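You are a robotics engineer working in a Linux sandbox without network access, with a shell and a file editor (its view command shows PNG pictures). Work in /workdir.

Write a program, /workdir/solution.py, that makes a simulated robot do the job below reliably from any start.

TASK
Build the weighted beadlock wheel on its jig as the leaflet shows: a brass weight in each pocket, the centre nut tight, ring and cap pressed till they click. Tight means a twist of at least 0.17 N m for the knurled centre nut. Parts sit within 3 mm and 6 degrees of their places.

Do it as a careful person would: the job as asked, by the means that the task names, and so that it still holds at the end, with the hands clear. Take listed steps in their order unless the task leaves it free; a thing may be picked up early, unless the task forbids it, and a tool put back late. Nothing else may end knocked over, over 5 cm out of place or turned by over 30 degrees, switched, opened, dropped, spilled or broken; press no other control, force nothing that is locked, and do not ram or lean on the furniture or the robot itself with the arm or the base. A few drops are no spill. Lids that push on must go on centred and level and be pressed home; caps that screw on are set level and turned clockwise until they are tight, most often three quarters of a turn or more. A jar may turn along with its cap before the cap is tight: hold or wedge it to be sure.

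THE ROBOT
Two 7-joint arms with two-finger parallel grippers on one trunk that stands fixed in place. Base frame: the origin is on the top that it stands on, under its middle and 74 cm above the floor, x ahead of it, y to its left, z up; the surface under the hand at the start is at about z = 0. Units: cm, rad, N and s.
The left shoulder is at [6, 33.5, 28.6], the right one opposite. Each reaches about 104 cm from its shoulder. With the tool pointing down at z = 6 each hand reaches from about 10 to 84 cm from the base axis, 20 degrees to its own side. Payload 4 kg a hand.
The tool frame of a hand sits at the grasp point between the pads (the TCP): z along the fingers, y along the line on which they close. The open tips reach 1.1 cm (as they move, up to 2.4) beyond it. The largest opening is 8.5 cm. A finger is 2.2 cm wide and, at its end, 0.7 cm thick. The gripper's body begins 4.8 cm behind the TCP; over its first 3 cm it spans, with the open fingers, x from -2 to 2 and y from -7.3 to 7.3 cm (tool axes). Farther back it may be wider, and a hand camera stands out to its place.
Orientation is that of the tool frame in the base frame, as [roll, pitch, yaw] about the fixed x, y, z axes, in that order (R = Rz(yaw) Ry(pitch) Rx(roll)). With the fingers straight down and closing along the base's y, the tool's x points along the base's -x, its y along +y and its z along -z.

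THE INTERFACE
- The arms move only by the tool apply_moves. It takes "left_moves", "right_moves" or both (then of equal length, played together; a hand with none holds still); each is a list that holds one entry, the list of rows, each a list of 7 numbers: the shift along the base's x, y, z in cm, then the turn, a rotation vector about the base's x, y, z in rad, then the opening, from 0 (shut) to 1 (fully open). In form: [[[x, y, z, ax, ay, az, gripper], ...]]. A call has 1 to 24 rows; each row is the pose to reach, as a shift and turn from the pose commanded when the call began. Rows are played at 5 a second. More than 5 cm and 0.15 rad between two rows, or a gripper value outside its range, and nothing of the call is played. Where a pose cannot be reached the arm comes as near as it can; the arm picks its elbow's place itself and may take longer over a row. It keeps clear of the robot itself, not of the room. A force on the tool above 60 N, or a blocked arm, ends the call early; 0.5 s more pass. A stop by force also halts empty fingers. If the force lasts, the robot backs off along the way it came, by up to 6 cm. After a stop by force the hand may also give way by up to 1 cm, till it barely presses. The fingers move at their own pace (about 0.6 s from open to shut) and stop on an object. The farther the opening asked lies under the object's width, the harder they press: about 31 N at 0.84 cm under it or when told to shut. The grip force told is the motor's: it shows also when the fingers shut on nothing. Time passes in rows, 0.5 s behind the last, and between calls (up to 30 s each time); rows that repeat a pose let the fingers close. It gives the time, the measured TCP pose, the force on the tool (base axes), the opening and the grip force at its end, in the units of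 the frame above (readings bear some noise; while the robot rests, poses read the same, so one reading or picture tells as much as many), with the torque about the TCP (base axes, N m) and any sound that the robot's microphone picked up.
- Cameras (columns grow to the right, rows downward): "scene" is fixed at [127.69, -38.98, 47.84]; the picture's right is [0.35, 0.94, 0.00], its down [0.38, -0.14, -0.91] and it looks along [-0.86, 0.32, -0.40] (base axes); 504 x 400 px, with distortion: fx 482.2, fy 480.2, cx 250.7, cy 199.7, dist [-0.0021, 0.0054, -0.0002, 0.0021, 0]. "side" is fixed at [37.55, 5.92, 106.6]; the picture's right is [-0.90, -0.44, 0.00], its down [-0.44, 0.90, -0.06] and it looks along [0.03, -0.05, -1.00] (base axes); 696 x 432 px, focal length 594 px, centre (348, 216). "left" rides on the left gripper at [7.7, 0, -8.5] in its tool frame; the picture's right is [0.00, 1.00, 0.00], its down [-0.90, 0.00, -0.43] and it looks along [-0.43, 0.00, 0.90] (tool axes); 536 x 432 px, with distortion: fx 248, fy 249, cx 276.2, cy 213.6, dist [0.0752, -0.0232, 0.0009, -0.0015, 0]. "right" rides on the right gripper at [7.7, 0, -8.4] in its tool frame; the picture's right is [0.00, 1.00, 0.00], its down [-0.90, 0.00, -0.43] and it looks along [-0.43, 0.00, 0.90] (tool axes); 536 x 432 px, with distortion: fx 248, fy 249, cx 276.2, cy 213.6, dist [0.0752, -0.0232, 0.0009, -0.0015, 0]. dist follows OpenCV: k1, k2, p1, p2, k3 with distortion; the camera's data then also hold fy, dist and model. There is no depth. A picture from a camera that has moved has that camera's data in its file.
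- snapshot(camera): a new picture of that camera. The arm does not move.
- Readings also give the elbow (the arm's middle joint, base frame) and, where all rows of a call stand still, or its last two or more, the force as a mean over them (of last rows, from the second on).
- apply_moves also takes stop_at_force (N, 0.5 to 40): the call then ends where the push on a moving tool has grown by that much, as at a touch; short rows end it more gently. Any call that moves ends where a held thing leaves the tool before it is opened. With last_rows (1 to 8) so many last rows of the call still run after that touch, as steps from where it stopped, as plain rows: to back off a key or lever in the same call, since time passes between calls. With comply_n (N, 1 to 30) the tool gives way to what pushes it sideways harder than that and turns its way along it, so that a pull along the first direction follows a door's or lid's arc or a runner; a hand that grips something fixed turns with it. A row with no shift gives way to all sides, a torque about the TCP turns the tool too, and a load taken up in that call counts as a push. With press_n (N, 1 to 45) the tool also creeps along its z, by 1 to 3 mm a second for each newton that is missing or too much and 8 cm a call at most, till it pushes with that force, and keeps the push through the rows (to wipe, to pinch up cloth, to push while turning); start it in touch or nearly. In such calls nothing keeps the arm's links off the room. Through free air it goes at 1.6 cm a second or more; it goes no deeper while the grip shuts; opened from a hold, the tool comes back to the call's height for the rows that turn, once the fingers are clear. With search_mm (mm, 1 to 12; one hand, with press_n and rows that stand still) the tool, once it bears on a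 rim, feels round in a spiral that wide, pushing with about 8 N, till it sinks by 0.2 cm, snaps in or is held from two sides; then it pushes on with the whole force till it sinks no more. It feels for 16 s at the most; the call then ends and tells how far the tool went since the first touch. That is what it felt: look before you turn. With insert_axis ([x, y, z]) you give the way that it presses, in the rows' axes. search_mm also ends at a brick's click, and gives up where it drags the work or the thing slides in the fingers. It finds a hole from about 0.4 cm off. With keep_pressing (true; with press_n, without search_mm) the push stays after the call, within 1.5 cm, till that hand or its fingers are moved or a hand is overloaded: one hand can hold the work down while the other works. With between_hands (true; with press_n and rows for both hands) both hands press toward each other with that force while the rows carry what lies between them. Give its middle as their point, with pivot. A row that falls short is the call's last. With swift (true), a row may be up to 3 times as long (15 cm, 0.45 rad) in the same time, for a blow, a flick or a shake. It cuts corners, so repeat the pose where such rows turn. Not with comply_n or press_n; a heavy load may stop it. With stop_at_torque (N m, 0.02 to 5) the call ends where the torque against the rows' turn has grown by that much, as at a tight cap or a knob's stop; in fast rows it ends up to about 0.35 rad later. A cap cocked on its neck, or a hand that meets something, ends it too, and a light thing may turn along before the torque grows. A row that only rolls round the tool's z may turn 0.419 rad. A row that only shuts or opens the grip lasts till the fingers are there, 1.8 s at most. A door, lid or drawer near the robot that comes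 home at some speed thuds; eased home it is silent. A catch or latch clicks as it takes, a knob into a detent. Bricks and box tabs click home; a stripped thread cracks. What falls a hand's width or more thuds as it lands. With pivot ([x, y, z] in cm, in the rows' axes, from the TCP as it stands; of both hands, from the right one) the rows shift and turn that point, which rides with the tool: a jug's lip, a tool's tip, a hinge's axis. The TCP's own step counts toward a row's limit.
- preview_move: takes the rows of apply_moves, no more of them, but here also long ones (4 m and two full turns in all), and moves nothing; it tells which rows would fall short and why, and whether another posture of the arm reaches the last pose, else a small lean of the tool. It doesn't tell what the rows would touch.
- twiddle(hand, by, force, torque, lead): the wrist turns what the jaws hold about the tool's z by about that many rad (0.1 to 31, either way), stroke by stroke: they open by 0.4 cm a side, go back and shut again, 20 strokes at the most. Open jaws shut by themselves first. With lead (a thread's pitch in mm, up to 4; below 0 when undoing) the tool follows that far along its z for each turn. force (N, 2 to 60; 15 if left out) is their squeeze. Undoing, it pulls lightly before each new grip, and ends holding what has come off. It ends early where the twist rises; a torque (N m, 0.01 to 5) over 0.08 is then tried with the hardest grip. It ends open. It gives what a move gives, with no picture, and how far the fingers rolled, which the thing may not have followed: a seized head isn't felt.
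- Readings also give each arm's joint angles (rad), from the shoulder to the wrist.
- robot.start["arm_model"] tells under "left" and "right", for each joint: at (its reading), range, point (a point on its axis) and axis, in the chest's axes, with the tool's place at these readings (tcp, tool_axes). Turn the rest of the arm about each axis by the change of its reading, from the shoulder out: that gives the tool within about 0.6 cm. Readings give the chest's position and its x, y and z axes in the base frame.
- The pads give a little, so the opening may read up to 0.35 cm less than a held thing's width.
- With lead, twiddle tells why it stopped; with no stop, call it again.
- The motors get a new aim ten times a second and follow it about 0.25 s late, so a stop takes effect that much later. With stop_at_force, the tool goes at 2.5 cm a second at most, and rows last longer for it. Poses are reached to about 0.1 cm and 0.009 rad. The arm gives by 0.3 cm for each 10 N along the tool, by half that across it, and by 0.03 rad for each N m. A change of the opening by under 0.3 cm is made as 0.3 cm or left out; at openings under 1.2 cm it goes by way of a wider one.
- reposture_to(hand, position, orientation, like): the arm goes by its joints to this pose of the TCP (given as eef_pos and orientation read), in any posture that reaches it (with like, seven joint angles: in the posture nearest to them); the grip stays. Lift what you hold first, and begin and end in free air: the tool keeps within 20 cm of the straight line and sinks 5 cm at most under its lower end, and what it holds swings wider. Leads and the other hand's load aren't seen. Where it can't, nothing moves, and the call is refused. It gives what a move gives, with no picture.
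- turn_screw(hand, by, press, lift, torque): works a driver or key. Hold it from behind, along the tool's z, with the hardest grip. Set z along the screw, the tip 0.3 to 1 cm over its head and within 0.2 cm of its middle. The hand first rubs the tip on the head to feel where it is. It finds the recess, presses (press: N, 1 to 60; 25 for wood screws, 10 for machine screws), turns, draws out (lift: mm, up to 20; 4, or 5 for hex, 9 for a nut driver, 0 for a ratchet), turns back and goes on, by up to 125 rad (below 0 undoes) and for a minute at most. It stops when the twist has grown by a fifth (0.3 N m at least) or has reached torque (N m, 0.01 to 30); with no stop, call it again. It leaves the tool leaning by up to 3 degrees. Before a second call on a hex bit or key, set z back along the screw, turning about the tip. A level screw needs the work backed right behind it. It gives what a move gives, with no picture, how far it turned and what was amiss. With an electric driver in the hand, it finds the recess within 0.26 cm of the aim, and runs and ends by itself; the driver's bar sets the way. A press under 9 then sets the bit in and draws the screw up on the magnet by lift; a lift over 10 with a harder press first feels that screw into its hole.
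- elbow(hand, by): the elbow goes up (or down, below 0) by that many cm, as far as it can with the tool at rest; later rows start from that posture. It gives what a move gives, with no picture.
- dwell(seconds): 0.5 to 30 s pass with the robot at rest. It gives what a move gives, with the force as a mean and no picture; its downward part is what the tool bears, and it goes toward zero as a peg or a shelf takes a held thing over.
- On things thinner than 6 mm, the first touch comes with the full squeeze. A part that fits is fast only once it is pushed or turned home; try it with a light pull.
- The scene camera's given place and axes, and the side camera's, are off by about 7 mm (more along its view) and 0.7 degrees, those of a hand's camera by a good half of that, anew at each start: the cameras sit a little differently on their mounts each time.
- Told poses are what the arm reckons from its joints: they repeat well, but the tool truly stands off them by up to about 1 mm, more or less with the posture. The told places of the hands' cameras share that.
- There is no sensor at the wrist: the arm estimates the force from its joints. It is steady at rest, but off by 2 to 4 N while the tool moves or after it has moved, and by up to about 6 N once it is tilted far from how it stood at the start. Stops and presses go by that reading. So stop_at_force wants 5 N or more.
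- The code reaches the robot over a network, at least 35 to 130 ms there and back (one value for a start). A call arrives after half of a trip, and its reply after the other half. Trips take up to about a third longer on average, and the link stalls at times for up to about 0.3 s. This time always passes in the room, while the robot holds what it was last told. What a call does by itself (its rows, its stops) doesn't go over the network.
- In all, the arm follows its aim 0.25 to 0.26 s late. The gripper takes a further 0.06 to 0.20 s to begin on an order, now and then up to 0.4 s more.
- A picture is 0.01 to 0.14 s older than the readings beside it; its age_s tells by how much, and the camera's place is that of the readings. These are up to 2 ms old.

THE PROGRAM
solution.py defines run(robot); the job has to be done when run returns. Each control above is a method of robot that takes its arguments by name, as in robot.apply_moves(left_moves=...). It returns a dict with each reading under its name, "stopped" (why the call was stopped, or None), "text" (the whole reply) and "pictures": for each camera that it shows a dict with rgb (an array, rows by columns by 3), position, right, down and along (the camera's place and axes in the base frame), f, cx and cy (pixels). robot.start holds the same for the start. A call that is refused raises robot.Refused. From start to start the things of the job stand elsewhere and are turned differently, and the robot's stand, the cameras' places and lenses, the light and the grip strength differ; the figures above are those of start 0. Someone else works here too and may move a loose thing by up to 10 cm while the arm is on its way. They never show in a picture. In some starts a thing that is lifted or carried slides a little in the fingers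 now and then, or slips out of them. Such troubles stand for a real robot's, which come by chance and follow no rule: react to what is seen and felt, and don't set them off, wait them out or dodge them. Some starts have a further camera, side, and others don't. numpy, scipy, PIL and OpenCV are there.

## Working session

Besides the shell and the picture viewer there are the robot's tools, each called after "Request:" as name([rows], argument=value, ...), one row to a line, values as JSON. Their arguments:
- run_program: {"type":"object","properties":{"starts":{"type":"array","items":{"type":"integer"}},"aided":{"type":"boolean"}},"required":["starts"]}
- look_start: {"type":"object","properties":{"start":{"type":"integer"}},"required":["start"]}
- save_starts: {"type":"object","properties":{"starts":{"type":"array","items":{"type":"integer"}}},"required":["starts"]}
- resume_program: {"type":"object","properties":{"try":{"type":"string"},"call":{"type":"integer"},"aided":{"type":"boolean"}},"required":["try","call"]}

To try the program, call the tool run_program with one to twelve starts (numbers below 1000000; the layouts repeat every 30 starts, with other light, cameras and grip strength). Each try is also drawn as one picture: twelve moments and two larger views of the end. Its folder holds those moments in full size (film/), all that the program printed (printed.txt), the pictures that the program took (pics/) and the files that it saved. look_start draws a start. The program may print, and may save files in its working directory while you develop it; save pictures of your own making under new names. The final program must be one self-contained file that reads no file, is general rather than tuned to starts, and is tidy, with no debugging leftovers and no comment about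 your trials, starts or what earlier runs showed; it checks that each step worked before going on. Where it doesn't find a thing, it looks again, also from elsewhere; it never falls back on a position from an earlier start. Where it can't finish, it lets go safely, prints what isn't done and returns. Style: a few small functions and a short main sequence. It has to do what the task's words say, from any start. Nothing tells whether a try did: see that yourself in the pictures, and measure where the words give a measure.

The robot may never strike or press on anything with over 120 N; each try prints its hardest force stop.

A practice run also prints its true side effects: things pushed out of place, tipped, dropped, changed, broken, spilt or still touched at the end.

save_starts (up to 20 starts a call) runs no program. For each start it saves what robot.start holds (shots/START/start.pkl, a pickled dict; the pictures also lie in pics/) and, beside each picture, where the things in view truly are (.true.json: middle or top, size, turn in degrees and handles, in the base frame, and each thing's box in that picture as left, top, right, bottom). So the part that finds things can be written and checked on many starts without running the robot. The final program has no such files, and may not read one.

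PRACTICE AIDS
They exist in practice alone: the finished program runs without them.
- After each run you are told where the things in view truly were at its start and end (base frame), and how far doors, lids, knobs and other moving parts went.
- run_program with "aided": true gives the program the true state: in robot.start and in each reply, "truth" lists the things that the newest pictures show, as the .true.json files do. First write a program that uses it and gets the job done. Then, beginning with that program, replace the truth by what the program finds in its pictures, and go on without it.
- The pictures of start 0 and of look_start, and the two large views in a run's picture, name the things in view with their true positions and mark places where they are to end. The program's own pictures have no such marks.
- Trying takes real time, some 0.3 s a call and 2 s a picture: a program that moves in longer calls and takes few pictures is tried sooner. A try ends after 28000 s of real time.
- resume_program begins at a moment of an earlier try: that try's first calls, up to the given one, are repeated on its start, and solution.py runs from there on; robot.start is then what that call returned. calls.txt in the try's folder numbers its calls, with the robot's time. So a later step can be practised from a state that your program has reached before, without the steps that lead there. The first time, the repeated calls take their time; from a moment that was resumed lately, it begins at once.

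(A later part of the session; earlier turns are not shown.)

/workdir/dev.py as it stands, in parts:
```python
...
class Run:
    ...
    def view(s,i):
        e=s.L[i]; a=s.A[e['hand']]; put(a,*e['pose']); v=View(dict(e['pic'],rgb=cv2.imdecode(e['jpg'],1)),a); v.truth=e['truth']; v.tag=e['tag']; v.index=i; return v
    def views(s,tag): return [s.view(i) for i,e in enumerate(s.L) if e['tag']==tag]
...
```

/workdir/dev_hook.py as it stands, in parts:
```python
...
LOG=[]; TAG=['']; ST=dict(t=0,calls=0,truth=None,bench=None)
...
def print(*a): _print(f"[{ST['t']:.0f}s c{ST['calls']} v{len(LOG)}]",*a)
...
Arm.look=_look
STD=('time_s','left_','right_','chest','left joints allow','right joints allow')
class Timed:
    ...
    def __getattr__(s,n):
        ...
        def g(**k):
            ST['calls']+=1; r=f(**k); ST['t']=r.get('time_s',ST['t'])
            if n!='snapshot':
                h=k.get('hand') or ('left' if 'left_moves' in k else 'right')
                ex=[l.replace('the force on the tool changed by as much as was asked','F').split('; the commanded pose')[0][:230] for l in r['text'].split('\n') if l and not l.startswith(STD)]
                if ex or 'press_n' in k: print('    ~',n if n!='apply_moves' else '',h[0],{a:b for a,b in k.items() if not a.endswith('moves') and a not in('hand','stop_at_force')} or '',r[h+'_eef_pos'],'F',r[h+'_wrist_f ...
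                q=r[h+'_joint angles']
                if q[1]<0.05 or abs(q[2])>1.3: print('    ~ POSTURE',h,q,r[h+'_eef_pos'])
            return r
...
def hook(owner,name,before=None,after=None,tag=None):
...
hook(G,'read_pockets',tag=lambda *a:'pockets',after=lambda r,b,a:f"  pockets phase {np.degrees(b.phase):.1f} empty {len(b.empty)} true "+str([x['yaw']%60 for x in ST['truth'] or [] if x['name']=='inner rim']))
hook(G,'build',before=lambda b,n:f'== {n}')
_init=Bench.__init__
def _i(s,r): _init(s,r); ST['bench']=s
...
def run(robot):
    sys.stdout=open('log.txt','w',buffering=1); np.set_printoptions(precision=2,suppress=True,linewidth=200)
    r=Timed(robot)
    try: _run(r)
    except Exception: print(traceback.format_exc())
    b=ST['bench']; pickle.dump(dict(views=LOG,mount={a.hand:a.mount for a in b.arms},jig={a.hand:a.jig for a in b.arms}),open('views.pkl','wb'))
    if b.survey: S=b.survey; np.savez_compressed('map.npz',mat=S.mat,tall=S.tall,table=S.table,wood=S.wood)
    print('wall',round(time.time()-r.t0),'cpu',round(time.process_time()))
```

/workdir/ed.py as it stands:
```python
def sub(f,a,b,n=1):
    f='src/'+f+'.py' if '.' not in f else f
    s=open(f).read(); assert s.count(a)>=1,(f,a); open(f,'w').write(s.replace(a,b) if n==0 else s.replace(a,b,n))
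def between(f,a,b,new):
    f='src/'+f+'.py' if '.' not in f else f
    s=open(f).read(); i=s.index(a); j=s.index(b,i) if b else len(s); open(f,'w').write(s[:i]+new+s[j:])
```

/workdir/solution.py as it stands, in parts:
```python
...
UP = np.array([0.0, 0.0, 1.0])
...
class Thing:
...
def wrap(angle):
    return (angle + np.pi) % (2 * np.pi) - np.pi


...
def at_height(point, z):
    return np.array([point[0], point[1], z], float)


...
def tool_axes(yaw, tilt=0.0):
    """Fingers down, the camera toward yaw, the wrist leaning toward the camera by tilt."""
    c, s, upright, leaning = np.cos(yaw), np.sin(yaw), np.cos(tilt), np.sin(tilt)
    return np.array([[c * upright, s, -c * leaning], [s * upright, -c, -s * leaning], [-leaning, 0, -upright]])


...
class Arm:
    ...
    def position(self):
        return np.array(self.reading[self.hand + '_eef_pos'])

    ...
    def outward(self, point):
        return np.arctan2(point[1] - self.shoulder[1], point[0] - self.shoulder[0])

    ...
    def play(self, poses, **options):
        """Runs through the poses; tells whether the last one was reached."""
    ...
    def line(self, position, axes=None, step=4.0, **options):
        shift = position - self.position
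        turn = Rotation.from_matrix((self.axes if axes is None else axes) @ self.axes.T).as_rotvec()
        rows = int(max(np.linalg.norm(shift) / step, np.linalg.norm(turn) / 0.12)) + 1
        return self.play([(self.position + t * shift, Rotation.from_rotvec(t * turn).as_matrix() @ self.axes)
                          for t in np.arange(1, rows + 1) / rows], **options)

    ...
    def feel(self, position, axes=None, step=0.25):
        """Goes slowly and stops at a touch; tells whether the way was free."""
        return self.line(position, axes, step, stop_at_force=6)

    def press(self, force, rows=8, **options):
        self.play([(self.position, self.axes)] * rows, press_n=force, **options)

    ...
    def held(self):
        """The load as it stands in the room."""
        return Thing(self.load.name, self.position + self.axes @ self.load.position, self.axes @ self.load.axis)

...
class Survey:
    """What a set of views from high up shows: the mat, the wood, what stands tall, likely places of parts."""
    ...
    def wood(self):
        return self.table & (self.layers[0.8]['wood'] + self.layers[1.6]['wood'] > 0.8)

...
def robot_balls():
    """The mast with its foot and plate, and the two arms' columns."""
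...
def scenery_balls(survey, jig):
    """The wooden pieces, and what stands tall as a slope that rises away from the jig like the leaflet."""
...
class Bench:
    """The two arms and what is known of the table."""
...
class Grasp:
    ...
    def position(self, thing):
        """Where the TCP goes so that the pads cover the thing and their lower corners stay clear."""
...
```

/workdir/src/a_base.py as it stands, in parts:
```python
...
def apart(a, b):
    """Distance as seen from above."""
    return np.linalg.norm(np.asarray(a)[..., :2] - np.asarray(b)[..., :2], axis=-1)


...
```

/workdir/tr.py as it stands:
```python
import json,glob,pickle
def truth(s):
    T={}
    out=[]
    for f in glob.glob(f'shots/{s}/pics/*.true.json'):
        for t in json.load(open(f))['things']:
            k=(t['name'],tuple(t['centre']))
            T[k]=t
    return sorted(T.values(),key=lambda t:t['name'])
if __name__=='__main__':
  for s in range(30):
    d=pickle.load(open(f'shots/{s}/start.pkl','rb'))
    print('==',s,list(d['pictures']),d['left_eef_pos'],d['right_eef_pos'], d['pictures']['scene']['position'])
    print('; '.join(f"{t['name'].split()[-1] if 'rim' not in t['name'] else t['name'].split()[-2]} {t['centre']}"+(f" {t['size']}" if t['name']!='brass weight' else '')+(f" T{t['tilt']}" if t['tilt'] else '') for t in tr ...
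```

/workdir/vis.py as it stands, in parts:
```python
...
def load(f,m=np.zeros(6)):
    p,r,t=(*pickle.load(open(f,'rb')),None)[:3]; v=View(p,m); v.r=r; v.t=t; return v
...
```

View /workdir/pics/a.png

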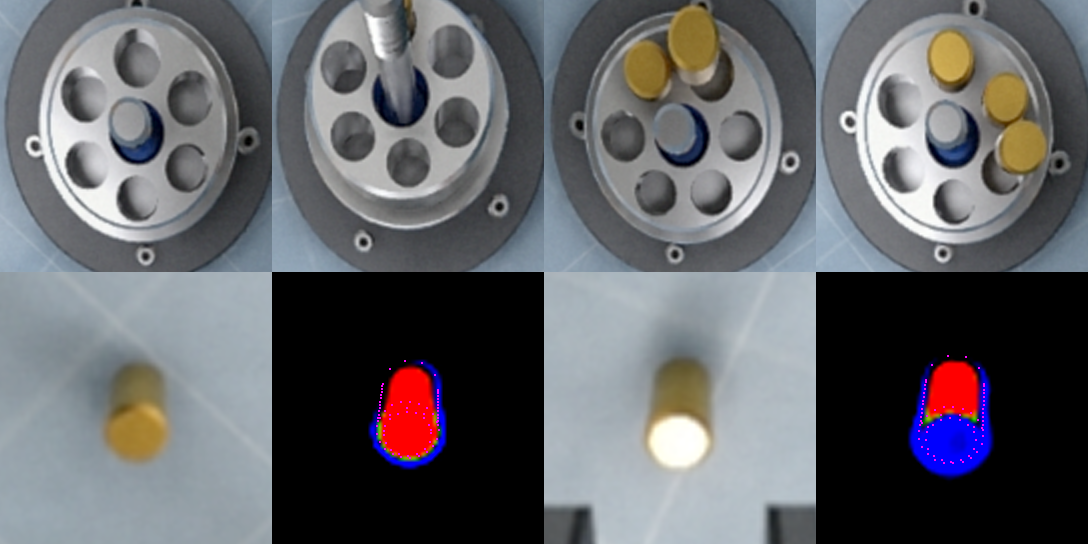

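```bash
cd /workdir && sed -i "s/ex=\[l.replace('the force on the tool changed by as much as was asked','F')/ex=[l.replace('the force on the tool changed by as much as was asked','F').replace('stopped in ','').replace(' (right hand)','').replace(' (left hand)','').replace('tool went since the first touch','went')/; s/STD=('time_s',/STD=('time_s','stops so far',/" dev_hook.py; python3 - <<'E'
exec(open('dev.py').read())
R=Run('runs/022_start13')
for i in [i for i,e in enumerate(R.L) if e['tag']=='pockets'][:4]:
    v=R.view(i); print(i,v.hand[0],round(v.arm.yaw,2),'eye',v.eye-v.arm.jig,'age',v.picture.get('age_s'),[(x['centre'],x['tilt']) for x in v.truth if x['name']=='brass weight' and apart(x['centre'],v.arm.jig)<3])
E
sed -n '183,187p' runs/022_start13/calls.txt | tr '\n' ' '; echo; awk '/c23[6-9] |c24[0-2] |c25[89] |c26[0-6] /' runs/022_start13/log.txt | grep -E "row|lower|search" | sed "s/'stops so far: 1, the hardest at 68 N'//; s/{'press_n': 10, 'search_mm': 3}/SEARCH/" | cut -c1-200; sed -n '/== ring/,/== nut/p' runs/022_start15/log.txt | cut -c1-170;  grep -c "'search_mm'" runs/022_start{9,12,13,14,15}/log.txt; grep "'search_mm'" runs/022_start{9,12,14,15}/log.txt | sed "s/.*start//; s/{'press_n': 10, 'search_mm': 3}//; s/F \[[^]]*\]//; s/tool went since the first touch//; s/it sank and bears again, or is held from two sides/SANK/;s/log.txt//;s/stopped in row//" | cut -c1-130
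```

```text
51 [ 24.86 -15.32  12.89] 0.76 eye [-0.19 -0.96 20.89] age 0.028 []
57 [22.94 -8.14 12.96] -0.24 eye [-0.96 -0.38 21.  ] age 0.03 [([32.8, -10.2, 5.3], 15)]
68 [24.38 -5.48 12.93] -0.64 eye [-0.91 -0.13 20.95] age 0.048 [([31.6, -11.3, 6.9], 0), ([32.1, -10.2, 5.5], 0)]
74 [ 26.03 -16.28  12.98] 0.95 eye [-0.02 -0.92 21.  ] age 0.034 [([31.4, -8.7, 5.5], 0), ([31.7, -11.3, 6.9], 0), ([32.0, -10.2, 5.5], 0)]
183 327.3 s apply_moves 184 328.5 s apply_moves 185 329.9 s apply_moves 186 330.0 s snapshot 187 331.3 s apply_moves 
[447s c236 v68]     ~  r  [31.73, -11.1, 9.62] F [-0.3, 0.3, -0.4] [, 'stopped in row 3 (right hand): F'] 
[464s c237 v68]     ~  r SEARCH [31.94, -11.07, 9.38] F [0.0, -0.7, 10.2] ['the right tool went since the first touch: [0.13, 0.02, -0.22]', ] 
[465s c238 v68]   lower True [ 0.36 -0.02  0.15]
[494s c262 v74]   lower True [-0.   -0.01 -0.08]
[684s c393 v103] == ring
[692s c397 v105]   inspect ring[ 39. -31.] -> ring[ 38.91 -31.08   2.2 ] q0.55 err[-0.19  0.02 -0.05]
[703s c405 v107]   sight -0.06 q0.58 err[-0.11  0.05 -0.05] T1 o5.66
[704s c406 v107]   picked right rel-1.2 tilt0 off0 gap1.1 o5.66 load ring[-0.01  0.    2.08] ax[ 0. -0. -1.] q0.00
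[708s c408 v108]   sight 0.06 q0.55 err[-0.17 -0.18 -0.07] T1 o5.66
[713s c412 v108]   lower True [0.04 0.04 0.  ]
[720s c417 v108]     ~  r  [30.42, -10.08, 11.36] F [-1.1, 0.9, 1.4] ['stopped in row 10 (right hand): F'] 
[723s c418 v108]     ~  r {'press_n': 22} [30.51, -10.06, 11.26] F [-3.2, -3.3, 20.8] ['heard: snap'] 
[724s c419 v108]     ~  r  [30.35, -10.14, 13.18] F [-0.6, 1.4, -0.8] ['stopped in row 1 (right hand): the held thing left the tool'] 
[724s c419 v108] == nut
runs/022_start9/log.txt:6
runs/022_start12/log.txt:3
runs/022_start13/log.txt:11
runs/022_start14/log.txt:6
runs/022_start15/log.txt:7
9/:[359s c197 v60]     ~  l  [30.47, 0.13, 5.55]  ['the left : [0.01, 0.17, 0.01]', ' 8 (left hand): SANK'] 
9/:[428s c245 v71]     ~  l  [31.79, -0.48, 8.21]  ['the left : [-0.17, 0.02, -0.58]', ' 8 (left hand): SANK'] 
9/:[544s c318 v89]     ~  r  [29.11, 0.73, 9.53]  ['the right : [0.0, 0.25, -0.04]'] 
9/:[562s c320 v89]     ~  r  [29.13, 1.02, 9.54]  ['the right : [0.02, 0.16, -0.02]'] 
9/:[580s c322 v89]     ~  r  [29.19, 1.3, 9.47]  ['the right : [0.02, 0.21, -0.07]'] 
9/:[627s c350 v94]     ~  r  [29.24, 0.87, 9.02]  ['the right : [0.18, 0.39, -0.6]', ' 8 (right hand): SANK'] 
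12/:[468s c279 v61]     ~  r  [30.48, -0.19, 5.91]  ['the right : [-0.01, -0.08, -0.07]', ' 8 (right hand): SANK'] 
12/:[625s c398 v89]     ~  r  [29.78, 1.34, 8.99]  ['the right : [0.11, -0.14, -0.56]', ' 8 (right hand): SANK'] 
12/:[773s c493 v112]     ~  l  [31.51, -1.43, 9.04]  ['the left : [0.05, -0.12, -0.51]'] 
14/:[206s c101 v37]     ~  r  [30.52, -10.04, 5.91]  ['the right : [0.01, -0.09, -0.25]', ' 8 (right hand): SANK'] 
14/:[359s c196 v59]     ~  l  [31.42, -8.78, 9.0]  ['the left : [-0.09, -0.2, -0.5]', ' 8 (left hand): SANK'] 
14/:[412s c226 v65]     ~  r  [29.65, -8.67, 9.04]  ['the right : [-0.11, -0.17, -0.59]', ' 8 (right hand): SANK'] 
14/:[464s c251 v71]     ~  r  [28.99, -10.04, 9.02]  ['the right : [0.08, -0.09, -0.46]'] 
14/:[502s c277 v77]     ~  r  [29.52, -11.58, 9.01]  ['the right : [-0.17, -0.2, -0.59]', ' 8 (right hand): SANK'] 
14/:[812s c459 v117]     ~  l  [30.59, -10.23, 12.45]  ['the left : [0.01, -0.18, -0.11]'] 
15/:[232s c121 v41]     ~  l  [30.13, -9.48, 6.65]  ['the left : [-0.26, 0.41, 0.14]', ' 8 (left hand): SANK'] 
15/:[251s c124 v41]     ~  l  [30.3, -10.02, 5.87]  ['the left : [0.09, -0.29, -0.21]'] 
15/:[382s c197 v57]     ~  r  [32.32, -10.39, 9.53]  ['the right : [0.29, 0.04, -0.15]'] 
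15/:[386s c199 v57]     ~  r  [32.34, -10.55, 8.23]  ['the right : [0.04, 0.0, -0.56]', ' 8 (right hand): SANK'] 
15/:[422s c224 v63]     ~  r  [31.6, -8.82, 8.95]  ['the right : [0.09, -0.03, -0.59]', ' 8 (right hand): SANK'] 
15/:[776s c443 v113]     ~  l  [30.53, -9.85, 12.56]  ['the left : [-0.08, 0.17, 0.01]'] 
15/:[794s c445 v113]     ~  l  [30.76, -10.09, 12.12]  ['the left : [0.2, -0.12, -0.17]'] 
```

```bash
cd /workdir && python3 - <<'E'
exec(open('dev.py').read())
R=Run('runs/022_start13')
for i in (51,56,57,62,68):
    print(i,[(x['name'].split()[-1],x['centre'],x['tilt'],x['yaw']) for x in R.L[i]['truth'] if x['name'] in('hex hub','inner rim','brass disc')])
E
sed -n '/== hub/,/== inner/p' runs/022_start13/log.txt | grep -E "row|lower" | cut -c1-180
cat > mk_ex.py <<'E'
"""mk_ex.py RUN file: solution.py = src + hook + state of that run + experiment(bench) from file"""
import sys,glob,pickle,base64,os
run,f=sys.argv[1:3]; D=pickle.load(open(run+'/views.pkl','rb'))
S=dict(mount={h:list(map(float,m)) for h,m in D['mount'].items()},jig={h:list(map(float,m)) for h,m in D['jig'].items()})
s=''.join(open(x).read() for x in sorted(glob.glob('src/*.py')))+open('dev_hook.py').read()
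s+=f"\nSTATE={S!r}\nMAPB={base64.b64encode(open(run+'/map.npz','rb').read())!r}\nCHECK={D.get('checks',{}).get(int(sys.argv[3])) if len(sys.argv)>3 else None!r}\n"+'''
def _run(robot):
    import io,base64
    b=Bench(robot); b.survey=Survey.__new__(Survey); M=dict(np.load(io.BytesIO(base64.b64decode(MAPB)))); Survey.wood=property(lambda s,f=Survey.wood.fget:f(s) if hasattr(s,'layers') else M['wood']); b.survey.__dict__.update({k:M[k] for k in('mat','tall','table')})
    for a in b.arms: a.mount=np.array(STATE['mount'][a.hand]); a.jig=np.array(STATE['jig'][a.hand])
    b.jig=b.arms[0].jig; b.built=[Thing('jig',b.jig)]; b.scenery=np.vstack([robot_balls(),scenery_balls(b.survey,b.jig)])
    if CHECK:
        mk=lambda L:[Thing(n,np.array(p),np.array(a),q) for n,p,a,q in L]
        b.loose,b.built,b.phase,b.empty=mk(CHECK['loose']),mk(CHECK['built']),CHECK['phase'],np.array(CHECK['empty']); b.active=b.arms[CHECK['active']]
    experiment(b)
'''+open(f).read()
open('solution.py','w').write(s)
E
cat >> dev_hook.py <<'E'
CHECKS={}
def _chk(b,n):
    L=lambda T:[(t.name,t.position.tolist(),t.axis.tolist(),float(t.quality)) for t in T]
    CHECKS[ST['calls']]=dict(loose=L(b.loose),built=L(b.built),phase=float(b.phase),empty=list(map(float,b.empty)),active=b.arms.index(b.active))
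    return f'== {n}'
hook(G,'build',before=_chk)
E
python3 - <<'E'
from ed import *
sub('dev_hook.py',"hook(G,'build',before=lambda b,n:f'== {n}')\n","")
sub('dev_hook.py',"dict(views=LOG,","dict(views=LOG,checks=CHECKS,")
E
cat > ex_hub.py <<'E'
def experiment(b):
    a=b.arms[1]; a.asked=0; a.load=Thing('hub',np.array([0.11,0,3.7]),np.array([0,0,-1.]))
    def go(z,axes,off=0,**k): return a.feel(at_height(a.jig+off,z)-axes@a.load.position,axes,**k)
    def state(): return f"{(a.held.position-a.jig)} Fz{a.reading['right_wrist_force'][2]} Tz{a.reading['right_wrist_torque'][2]}"
    for n,(rel,force,torque) in enumerate([(0,15,.3),(.25,15,.3),(.5,15,.3),(.75,15,.3),(0,10,.3),(.25,10,.3),(.5,10,.3),(.75,10,.3)]):
        axes=tool_axes(a.outward(a.jig)+rel); a.line(at_height(a.position,8.2)); a.line(at_height(a.jig,4.6)-axes@a.load.position,axes); out=[(a.held.position-a.jig)[:2]]
        for z in (4.0,3.6,3.35,3.15): go(z,axes); out.append((a.held.position-a.jig)[:2])
        print('descent',*out); go(2.6,axes,step=.1); print('touch',state())
        if a.held.position[2]>2.7:
            turns=[Rotation.from_rotvec(UP*t).as_matrix()@axes for t in np.linspace(.05,1.2,24)]
            a.play([(at_height(a.jig-t@a.load.position,a.position[2]),t) for t in turns],press_n=force,stop_at_torque=torque)
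            print('turned',round(wrap(a.yaw-a.outward(a.jig)),2),state()); a.press(force); print('pressed',state())
E
python3 mk_ex.py runs/022_start12 ex_hub.py
```

```text
51 [('hub', [30.5, -10.0, 6.1], 0, -149.0), ('disc', [30.5, -9.9, 3.7], 0, 10.0), ('rim', [30.5, -10.0, 4.9], 0, -138.0)]
56 [('hub', [30.5, -10.0, 6.1], 0, -149.0), ('disc', [30.5, -9.9, 3.7], 0, 10.0), ('rim', [30.5, -10.0, 4.9], 0, -138.0)]
57 [('hub', [31.4, -10.1, 6.3], 15, -148.0), ('disc', [30.8, -10.0, 3.9], 15, 20.0), ('rim', [31.2, -10.1, 5.1], 15, -126.0)]
62 [('hub', [31.7, -9.9, 6.3], 20, -148.0), ('disc', [30.9, -10.0, 4.0], 20, 20.0), ('rim', [31.3, -10.0, 5.2], 20, -126.0)]
68 [('hub', [30.5, -10.0, 6.1], 0, -150.0), ('disc', [30.5, -10.0, 3.7], 0, 22.0), ('rim', [30.5, -10.0, 4.9], 0, -126.0)]
[187s c103 v39]     ~  r  [30.47, -10.08, 6.54] F [0.3, 1.1, -0.3] ['stopped in row 9 (right hand): F'] 
[193s c104 v39]     ~  r {'press_n': 6, 'stop_at_torque': 0.1} [30.52, -10.1, 5.85] F [-0.1, 0.3, 0.2] ['stopped in row 20 (right hand): the torque grew by the amount asked'] 
[193s c105 v39]   lower True [ 0.01 -0.08  0.01]
[224s c125 v44]   lower True [-0.02  0.04 -0.02]
```

Request:
resume_program(try="runs/022_start12", call=109, aided=true)

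```text
start 12: the program ran to its end; ended at 319 s after 68 calls; force stops 0; side effects: hex hub is still touched; picture: runs/023_start12/film.png
truly, at the start (base frame, cm): hex hub middle [29.5, -9.7, 3.9], turned 98.0 degrees; brass disc middle [23.1, -8.1, 0.4], turned 177.0 degrees; inner rim middle [21.4, 1.7, 0.9], turned -16.0 degrees; trail tyre middle [37.5, 28.6, 1.9], turned -88.0 degrees; retaining plate middle [41.2, 18.9, 0.6], turned -90.0 degrees; spoked outer rim middle [21.2, -32.3, 0.6], turned -13.0 degrees; brass weight middle [23.4, 8.8, 1.1], turned 168.0 degrees; brass weight middle [15.1, 10.4, 1.1], turned -140.0 degrees; brass weight middle [20.9, 19.2, 1.1], turned 82.0 degrees; brass weight middle [40.9, 9.7, 1.1], turned -7.0 degrees; brass weight middle [32.4, 39.2, 1.1], turned -176.0 degrees; brass weight middle [31.8, 2.0, 1.9], turned -171.0 degrees; beadlock ring middle [42.9, -16.7, 2.5], turned -94.0 degrees; knurled centre nut middle [28.6, -16.7, 0.8], turned 128.0 degrees; hub cap middle [43.9, -36.1, 0.6], turned -115.0 degrees; ring rest middle [43.2, -12.6, 1.1], turned -94.0 degrees
truly, at the end (base frame, cm): hex hub middle [30.5, 0.0, 6.1], turned 100.0 degrees; brass disc middle [23.1, -8.1, 0.4], turned 177.0 degrees; inner rim middle [21.4, 1.7, 0.9], turned -16.0 degrees; trail tyre middle [37.5, 28.6, 1.9], turned -88.0 degrees; retaining plate middle [41.2, 18.9, 0.6], turned -90.0 degrees; spoked outer rim middle [21.2, -32.3, 0.6], turned -13.0 degrees; brass weight middle [23.4, 8.8, 1.1], turned 168.0 degrees; brass weight middle [15.1, 10.4, 1.1], turned -140.0 degrees; brass weight middle [20.9, 19.2, 1.1], turned 82.0 degrees; brass weight middle [40.9, 9.7, 1.1], turned -7.0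 degrees; brass weight middle [32.4, 39.2, 1.1], turned -176.0 degrees; brass weight middle [35.8, 7.8, 1.1], turned -178.0 degrees; beadlock ring middle [42.9, -16.7, 2.5], turned -94.0 degrees; knurled centre nut middle [28.6, -16.7, 0.8], turned 128.0 degrees; hub cap middle [43.9, -36.1, 0.6], turned -115.0 degrees; weight block middle [29.2, 16.0, 0.6], turned -90.0 degrees
```

```bash
cd /workdir && cat runs/023_start12/log.txt | cut -c1-220 | head -150
```

```text
[204s c6 v0] descent [ 0.05 -0.02] [-0.02 -0.06] [-0.03 -0.02] [0.02 0.01] [-0.07 -0.01]
[206s c7 v0]     ~  r  [30.45, -0.07, 6.57] F [-0.3, 0.4, 1.9] ['row 7: F'] 
[206s c7 v0] touch [0.06 0.   2.87] Fz1.9 Tz0.04
[212s c8 v0]     ~  r {'press_n': 15, 'stop_at_torque': 0.3} [30.47, 0.03, 5.77] F [-0.3, -1.2, 12.1] [] 
[212s c8 v0] turned 1.19 [-0.03  0.08  2.07] Fz12.1 Tz-0.09
[214s c9 v0]     ~  r {'press_n': 15} [30.47, 0.03, 5.77] F [-0.5, -1.9, 14.7] [] 
[214s c9 v0] pressed [-0.02  0.08  2.07] Fz14.7 Tz-0.08
[221s c15 v0] descent [0.04 0.02] [0.1  0.01] [-0.05 -0.01] [0.02 0.01] [0.01 0.01]
[223s c16 v0] touch [0.06 0.08 2.71] Fz5.4 Tz-0.07
[229s c17 v0]     ~  r {'press_n': 15, 'stop_at_torque': 0.3} [30.43, 0.03, 5.68] F [0.2, 3.7, 13.4] [] 
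[229s c17 v0] turned 1.44 [-0.08  0.08  1.98] Fz13.4 Tz-0.2
[232s c18 v0]     ~  r {'press_n': 15} [30.42, 0.03, 5.68] F [0.4, 3.6, 13.6] [] 
[232s c18 v0] pressed [-0.09  0.08  1.98] Fz13.6 Tz-0.16
[238s c24 v0] descent [0.09 0.08] [-0.01 -0.  ] [-0.06 -0.07] [0.01 0.01] [-0.01  0.01]
[240s c25 v0] touch [0.06 0.11 2.69] Fz6.4 Tz-0.08
[247s c31 v0] descent [0.02 0.07] [-0.07  0.06] [ 0.08 -0.02] [-0.05  0.  ] [0.06 0.02]
[248s c32 v0] touch [-0.02 -0.03  2.82] Fz6.1 Tz-0.02
[253s c33 v0]     ~  r {'press_n': 15, 'stop_at_torque': 0.3} [30.5, 0.02, 5.72] F [0.3, 2.6, 2.1] ['row 20: the torque grew by the amount asked'] 
[253s c33 v0] turned 1.68 [-0.05  0.04  2.02] Fz2.1 Tz-0.23
[256s c34 v0]     ~  r {'press_n': 15} [30.5, 0.02, 5.71] F [-1.2, -0.3, 13.8] [] 
[256s c34 v0] pressed [-0.05  0.04  2.01] Fz13.8 Tz-0.21
[264s c40 v0] descent [-0.03  0.01] [0.   0.01] [0.   0.01] [-0.01 -0.07] [-0.02  0.09]
[266s c41 v0] touch [0.08 0.04 2.71] Fz4.4 Tz0.04
[274s c42 v0]     ~  r {'press_n': 10, 'stop_at_torque': 0.3} [30.51, -0.07, 5.71] F [-1.1, 3.7, 9.5] [] 
[274s c42 v0] turned 1.19 [ 0.01 -0.01  2.01] Fz9.5 Tz-0.15
[276s c43 v0]     ~  r {'press_n': 10} [30.51, -0.08, 5.71] F [-1.2, 3.6, 9.3] [] 
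[276s c43 v0] pressed [ 0.01 -0.01  2.01] Fz9.3 Tz-0.15
[282s c49 v0] descent [ 0.02 -0.01] [ 0.02 -0.02] [0.02 0.06] [-0.05 -0.04] [0.05 0.03]
[284s c50 v0] touch [0.04 0.01 2.68] Fz5.0 Tz0.14
[290s c56 v0] descent [0.05 0.06] [-0.05  0.01] [ 0.06 -0.  ] [-0.01 -0.03] [-0.04 -0.05]
[292s c57 v0] touch [ 0.03 -0.02  2.72] Fz5.3 Tz0.03
[300s c58 v0]     ~  r {'press_n': 10, 'stop_at_torque': 0.3} [30.43, 0.06, 5.7] F [-3.2, -2.6, 9.3] [] 
[300s c58 v0] turned 1.69 [-0.14  0.1   2.  ] Fz9.3 Tz-0.1
[302s c59 v0]     ~  r {'press_n': 10} [30.43, 0.06, 5.7] F [-3.1, -2.8, 9.7] [] 
[302s c59 v0] pressed [-0.14  0.1   2.  ] Fz9.7 Tz-0.08
[309s c65 v0] descent [-0.01 -0.01] [-0.02 -0.03] [-0.05 -0.07] [0.02 0.08] [ 0.07 -0.04]
[311s c66 v0]     ~  r  [30.42, -0.08, 6.52] F [0.4, 0.7, 3.7] ['row 7: F'] 
[311s c66 v0] touch [-0.05 -0.    2.82] Fz3.7 Tz0.0
[317s c67 v0]     ~  r {'press_n': 10, 'stop_at_torque': 0.3} [30.42, 0.04, 5.71] F [-4.0, 1.1, 9.6] [] 
[317s c67 v0] turned 1.95 [-0.14  0.03  2.01] Fz9.6 Tz-0.18
[319s c68 v0]     ~  r {'press_n': 10} [30.42, 0.04, 5.71] F [-3.9, 0.9, 9.2] [] 
[319s c68 v0] pressed [-0.14  0.03  2.01] Fz9.2 Tz-0.18
[319s c68 v0] wall 237 cpu 1
```

```bash
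cd /workdir && cat ex_hub.py && cat src/a_base.py
```

```text
def experiment(b):
    a=b.arms[1]; a.asked=0; a.load=Thing('hub',np.array([0.11,0,3.7]),np.array([0,0,-1.]))
    def go(z,axes,off=0,**k): return a.feel(at_height(a.jig+off,z)-axes@a.load.position,axes,**k)
    def state(): return f"{(a.held.position-a.jig)} Fz{a.reading['right_wrist_force'][2]} Tz{a.reading['right_wrist_torque'][2]}"
    for n,(rel,force,torque) in enumerate([(0,15,.3),(.25,15,.3),(.5,15,.3),(.75,15,.3),(0,10,.3),(.25,10,.3),(.5,10,.3),(.75,10,.3)]):
        axes=tool_axes(a.outward(a.jig)+rel); a.line(at_height(a.position,8.2)); a.line(at_height(a.jig,4.6)-axes@a.load.position,axes); out=[(a.held.position-a.jig)[:2]]
        for z in (4.0,3.6,3.35,3.15): go(z,axes); out.append((a.held.position-a.jig)[:2])
        print('descent',*out); go(2.6,axes,step=.1); print('touch',state())
        if a.held.position[2]>2.7:
            turns=[Rotation.from_rotvec(UP*t).as_matrix()@axes for t in np.linspace(.05,1.2,24)]
            a.play([(at_height(a.jig-t@a.load.position,a.position[2]),t) for t in turns],press_n=force,stop_at_torque=torque)
            print('turned',round(wrap(a.yaw-a.outward(a.jig)),2),state()); a.press(force); print('pressed',state())
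"""Builds the weighted beadlock wheel on its jig. Lengths are in cm, angles in rad, forces in N."""
from dataclasses import dataclass, field
from functools import cache, cached_property
from heapq import heapify, heappop, heappush
from itertools import islice, product

import cv2
import numpy as np
from scipy import ndimage
from scipy.optimize import least_squares
from scipy.spatial.distance import cdist
from scipy.spatial.transform import Rotation

UP = np.array([0.0, 0.0, 1.0])
FULL_OPENING = 8.5
UPPER_ARM, FOREARM, WRIST = 42.1, 31.4, 31.0  # the last from wrist to TCP
CLEAR_ROWS = 245  # picture rows above the fingers
COLOURS = 'mat', 'brass', 'wood', 'red', 'blue', 'dark', 'pale'
EDGE = 1.0  # contrast of a faint edge
STATIONS = ((38, -1.0, (-2.0, 0, 2.0)), (38, -0.4, (2.2, 0, -2.2)),  # radius, swing, turns of the wrist
            (38, 0.5, (-2.0, 1.6)), (60, -0.55, (1.6, -1.6)))
FOUND = 0.17  # the least quality of a fit that counts
CELL = 0.25
GRID = np.stack(np.meshgrid(np.arange(-8, 96, CELL), np.arange(-72, 72, CELL), 0, indexing='ij'), -1)[:, :, 0]


@dataclass
class Part:
    colours: tuple      # the colours that it may show
    profile: list       # stacked tubes: inner radius, outer radius, bottom, top
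    signs: list         # how it shows from above: colours, height, inner radius, outer radius
    width: float = 0.0  # between the pads
    tip: float = 0.0    # height of the fingertips over its underside
    floor: float = 0.1  # the lowest that a corner of a leaning finger may come
    seat: float = 0.0   # height of its underside in the wheel
    wall: float = 0.0   # how far off its axis it is gripped

    @property
    def radius(self):
        return max(tube[1] for tube in self.profile)

    @property
    def height(self):
        return max(tube[3] for tube in self.profile)


GREY = 'dark', 'pale'
PARTS = {
    'jig': Part(GREY, [(0, 4.8, 0, 0.8), (0, 1.6, 0.8, 3.0)],
                [(GREY, 0.8, 2, 4.5), (GREY, 2.6, 0, 1.5), (('mat',), 0.8, 5.2, 6)]),
    'hub': Part(('blue',), [(0, 0.75, 0, 0.85), (0, 1.2, 0.85, 1.0), (0, 0.67, 1.0, 3.1), (0, 0.36, 3.1, 7.8)],
                [(('blue',), 0.8, 0, 0.7)], 1.4, 1.3, 1.2, 2.2),
    'disc': Part(('brass',), [(0.77, 2.47, 0.05, 0.69)], [(('brass',), 0.8, 1, 2.3)], 5.0, 0.15, 0.1, 3.3),
    'inner rim': Part(GREY, [(0.7, 2.82, 0.1, 0.36), (0.7, 2.32, 0.36, 1.76)],
                      [(('pale',), 0.8, 2.2, 2.7), (GREY, 1.6, 0, 2.2), (('mat',), 0, 3.5, 4.2)], 4.7, 0.7, 0.5, 4.0),
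    'weight': Part(('brass',), [(0, 0.52, 0.03, 2.04), (0, 0.4, 2.04, 2.2)], [(('brass',), 1.6, 0, 0.4)], 1.1, 1.4, 0.1, 4.4),
    'plate': Part(('pale',), [(0.38, 2.3, 0.05, 0.28), (0.38, 0.77, 0.28, 1.1)],
                  [(('pale',), 0, 0.8, 2), (('mat',), 0, 2.6, 3)], 1.6, 0.45, 0.4, 6.6),
    'tyre': Part(GREY, [(2.41, 5.35, 0.03, 3.73)], [(('dark',), 3.8, 2.8, 5.2), (('mat',), 0, 7.5, 8.5)],
                 3.15, 2.75, 1.5, 4.4, 3.77),
    'outer rim': Part(GREY, [(1.92, 2.87, 0.45, 0.82), (1.92, 2.13, 0.82, 1.22), (0.39, 1.08, 0, 1.22)],
                      [(('pale',), 0.8, 2.2, 2.7), (GREY, 0.8, 0, 1), (('mat',), 0, 3.5, 4.2)], 5.7, 0.45, 0.1, 7.8),
    'ring': Part(('red',), [(2.22, 2.83, 0.05, 0.49)], [(('red',), 2.6, 2.2, 2.85)], 5.7, 0.1, 0.1, 8.7),
    'nut': Part(GREY, [(0.4, 1.14, 0.07, 1.08), (0.4, 0.74, 1.08, 1.53)],
                [(('dark',), 0.8, 0, 1), (('mat',), 0, 2, 2.6)], 2.4, 0.2, 0.1, 9.7),
    'cap': Part(('red',), [(0, 1.13, 0.06, 0.88), (0, 0.97, 0.88, 1.2)],
                [(('red',), 0.8, 0, 1), (('mat',), 0, 2, 2.6)], 2.3, 0.3, 0.1, 10.2),
}
ORDER = 'hub', 'disc', 'inner rim', *['weight'] * 6, 'plate', 'tyre', 'outer rim', 'ring', 'nut', 'cap'
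SHAFT_TOP, BLOCK_TOP, REST_TOP = 10.0, 1.2, 2.2


@dataclass(eq=False)
class Thing:
    name: str
    position: np.ndarray  # the middle of its underside
    axis: np.ndarray = field(default_factory=UP.copy)
    quality: float = 0.0

    @property
    def part(self):
        return PARTS[self.name]

    @property
    def middle(self):
        return self.position + self.axis * self.part.height / 2

    @property
    def upright(self):
        return self.axis[2] > 0.99

    @cached_property
    def frame(self):
        return Rotation.align_vectors([self.axis], [UP])[0].as_matrix()


class Failed(Exception):
    """A step did not work; it may be tried again."""


# ---------------------------------------------------------------- geometry

def wrap(angle):
    return (angle + np.pi) % (2 * np.pi) - np.pi


def heading(angle):
    return np.stack([np.cos(angle), np.sin(angle), 0 * angle], -1)


def at_height(point, z):
    return np.array([point[0], point[1], z], float)


def apart(a, b):
    """Distance as seen from above."""
    return np.linalg.norm(np.asarray(a)[..., :2] - np.asarray(b)[..., :2], axis=-1)


def tool_axes(yaw, tilt=0.0):
    """Fingers down, the camera toward yaw, the wrist leaning toward the camera by tilt."""
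    c, s, upright, leaning = np.cos(yaw), np.sin(yaw), np.cos(tilt), np.sin(tilt)
    return np.array([[c * upright, s, -c * leaning], [s * upright, -c, -s * leaning], [-leaning, 0, -upright]])


def backed_off(position, axes, rise):
    return position + axes[:, 2] * rise / axes[2, 2]


def tip_reach(width):
    """How far the fingertips stand beyond the TCP at an opening."""
    return np.sqrt(32.66 - (width / 2 - 0.6) ** 2) - 3.3


# ---------------------------------------------------------------- the arms

class Arm:
    def __init__(self, robot, hand):
        self.robot, self.hand = robot, hand
        self.side = 1 if hand == 'left' else -1
        self.shoulder = np.array([6.0, 33.2 * self.side, 28.6])
        self.reading = robot.start
        self.asked = min(self.opening, FULL_OPENING)
        self.mount = np.zeros(6)
        self.jig = None   # where this arm's readings have the jig
        self.load = None  # the thing in the fingers, in the tool's frame
        self.sighted = None  # how it showed when it was taken

    @property
    def position(self):
        return np.array(self.reading[self.hand + '_eef_pos'])

    @property
    def axes(self):
        return Rotation.from_euler('xyz', self.reading[self.hand + '_orientation']).as_matrix()

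    @property
    def opening(self):
        return self.reading[self.hand + '_opening']

    @property
    def joints(self):
        return self.reading[self.hand + '_joint angles']

    @property
    def yaw(self):
        return np.arctan2(self.axes[0, 1], -self.axes[1, 1])

    @property
    def tilt(self):
        return np.arcsin(-self.axes[2, 0])

    def outward(self, point):
        return np.arctan2(point[1] - self.shoulder[1], point[0] - self.shoulder[0])

    def station(self, radius, swing, z):
        """A point by its distance from the shoulder and its swing away from the other arm."""
        return at_height(self.shoulder + radius * heading(swing * self.side), z)

    def drawn_in(self, direction):
        """A pose high over everything on the table."""
        return at_height(self.shoulder + 39 * heading(direction), 35), direction, 0.0

    def told(self, words):
        return words in self.reading['text']

    def play(self, poses, **options):
        """Runs through the poses; tells whether the last one was reached."""
        for first in range(0, len(poses), 24):
            rows = [[*(p - self.position), *Rotation.from_matrix(axes @ self.axes.T).as_rotvec(),
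                     self.asked / FULL_OPENING] for p, axes in poses[first:first + 24]]
            self.reading = self.robot.apply_moves(**{self.hand + '_moves': [np.array(rows).tolist()]}, **options)
            if self.load and self.told('left the tool'):
                name, self.load = self.load.name, None
                raise Failed(f'the {name} slipped out of the fingers')
            if self.reading['stopped'] or self.told('out of reach'):
                return False
        return True

    def line(self, position, axes=None, step=4.0, **options):
        shift = position - self.position
        turn = Rotation.from_matrix((self.axes if axes is None else axes) @ self.axes.T).as_rotvec()
        rows = int(max(np.linalg.norm(shift) / step, np.linalg.norm(turn) / 0.12)) + 1
        return self.play([(self.position + t * shift, Rotation.from_rotvec(t * turn).as_matrix() @ self.axes)
                          for t in np.arange(1, rows + 1) / rows], **options)

    def route(self, goal, height=0.0, origin=None):
        """Poses that back off to a height, swing the wrist round the shoulder and come in along the fingers.

        Goal and origin are each a position, a yaw and a tilt."""
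        def polar(place, yaw, tilt, height):
            place = backed_off(place, tool_axes(yaw, tilt), max(height - place[2], 0))
            wrist = place - WRIST * tool_axes(yaw, tilt)[:, 2]
            return [apart(wrist, self.shoulder), self.outward(wrist), place[2], wrap(yaw - self.outward(wrist)), tilt]

        def pose(radius, swing, z, turn, tilt):
            axes = tool_axes(swing + turn, tilt)
            return at_height(self.shoulder + radius * heading(swing) + WRIST * axes[:, 2], z), axes

        roll = 0 if origin else -self.side * self.joints[6]
        origin = origin or (self.position, self.yaw, self.tilt)
        marks = np.array([polar(*origin, 0), polar(*origin, height), polar(*goal, height), polar(*goal, 0)])
        marks[:2, 3] = roll + wrap(marks[:2, 3] - roll)
        poses = [pose(*marks[0])]
        for begin, end in zip(marks, marks[1:]):
            d = abs(end - begin)
            length = np.linalg.norm([d[0], d[1] * max(begin[0], end[0]), d[2]])
            length += WRIST * np.hypot(d[4], (d[1] + d[3]) * max(abs(begin[4]), abs(end[4])))
            rows = int(np.ceil(max(length / 3, np.hypot(d[1] + d[3], d[4]) / 0.13)))
            poses += [pose(*mark) for mark in np.linspace(begin, end, rows + 1)[1:]]
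        return poses

    def settle(self, position, axes):
        """Goes to a pose nearby as exactly as the arm can."""
        self.line(position, axes)
        for _ in range(2):
            if np.linalg.norm(position - self.position) > 0.04:
                self.line(0.3 * self.position + 0.7 * position, axes)

    def feel(self, position, axes=None, step=0.25):
        """Goes slowly and stops at a touch; tells whether the way was free."""
        return self.line(position, axes, step, stop_at_force=6)

    def press(self, force, rows=8, **options):
        self.play([(self.position, self.axes)] * rows, press_n=force, **options)

    def back_off(self, rise):
        self.line(backed_off(self.position, self.axes, rise), step=2)

    @property
    def held(self):
        """The load as it stands in the room."""
        return Thing(self.load.name, self.position + self.axes @ self.load.position, self.axes @ self.load.axis)

    def take_in(self, thing):
        self.load = Thing(thing.name, (thing.position - self.position) @ self.axes, thing.axis @ self.axes)

    def let_go(self, gap=0.9):
        self.load = None
        self.open_to(self.opening + gap)

    def open_to(self, width):
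        self.asked = float(np.clip(width, 0, FULL_OPENING))
        self.play([(self.position, self.axes)])

    def look(self):
        return View(self.robot.snapshot(camera=self.hand)['pictures'][self.hand], self)
```

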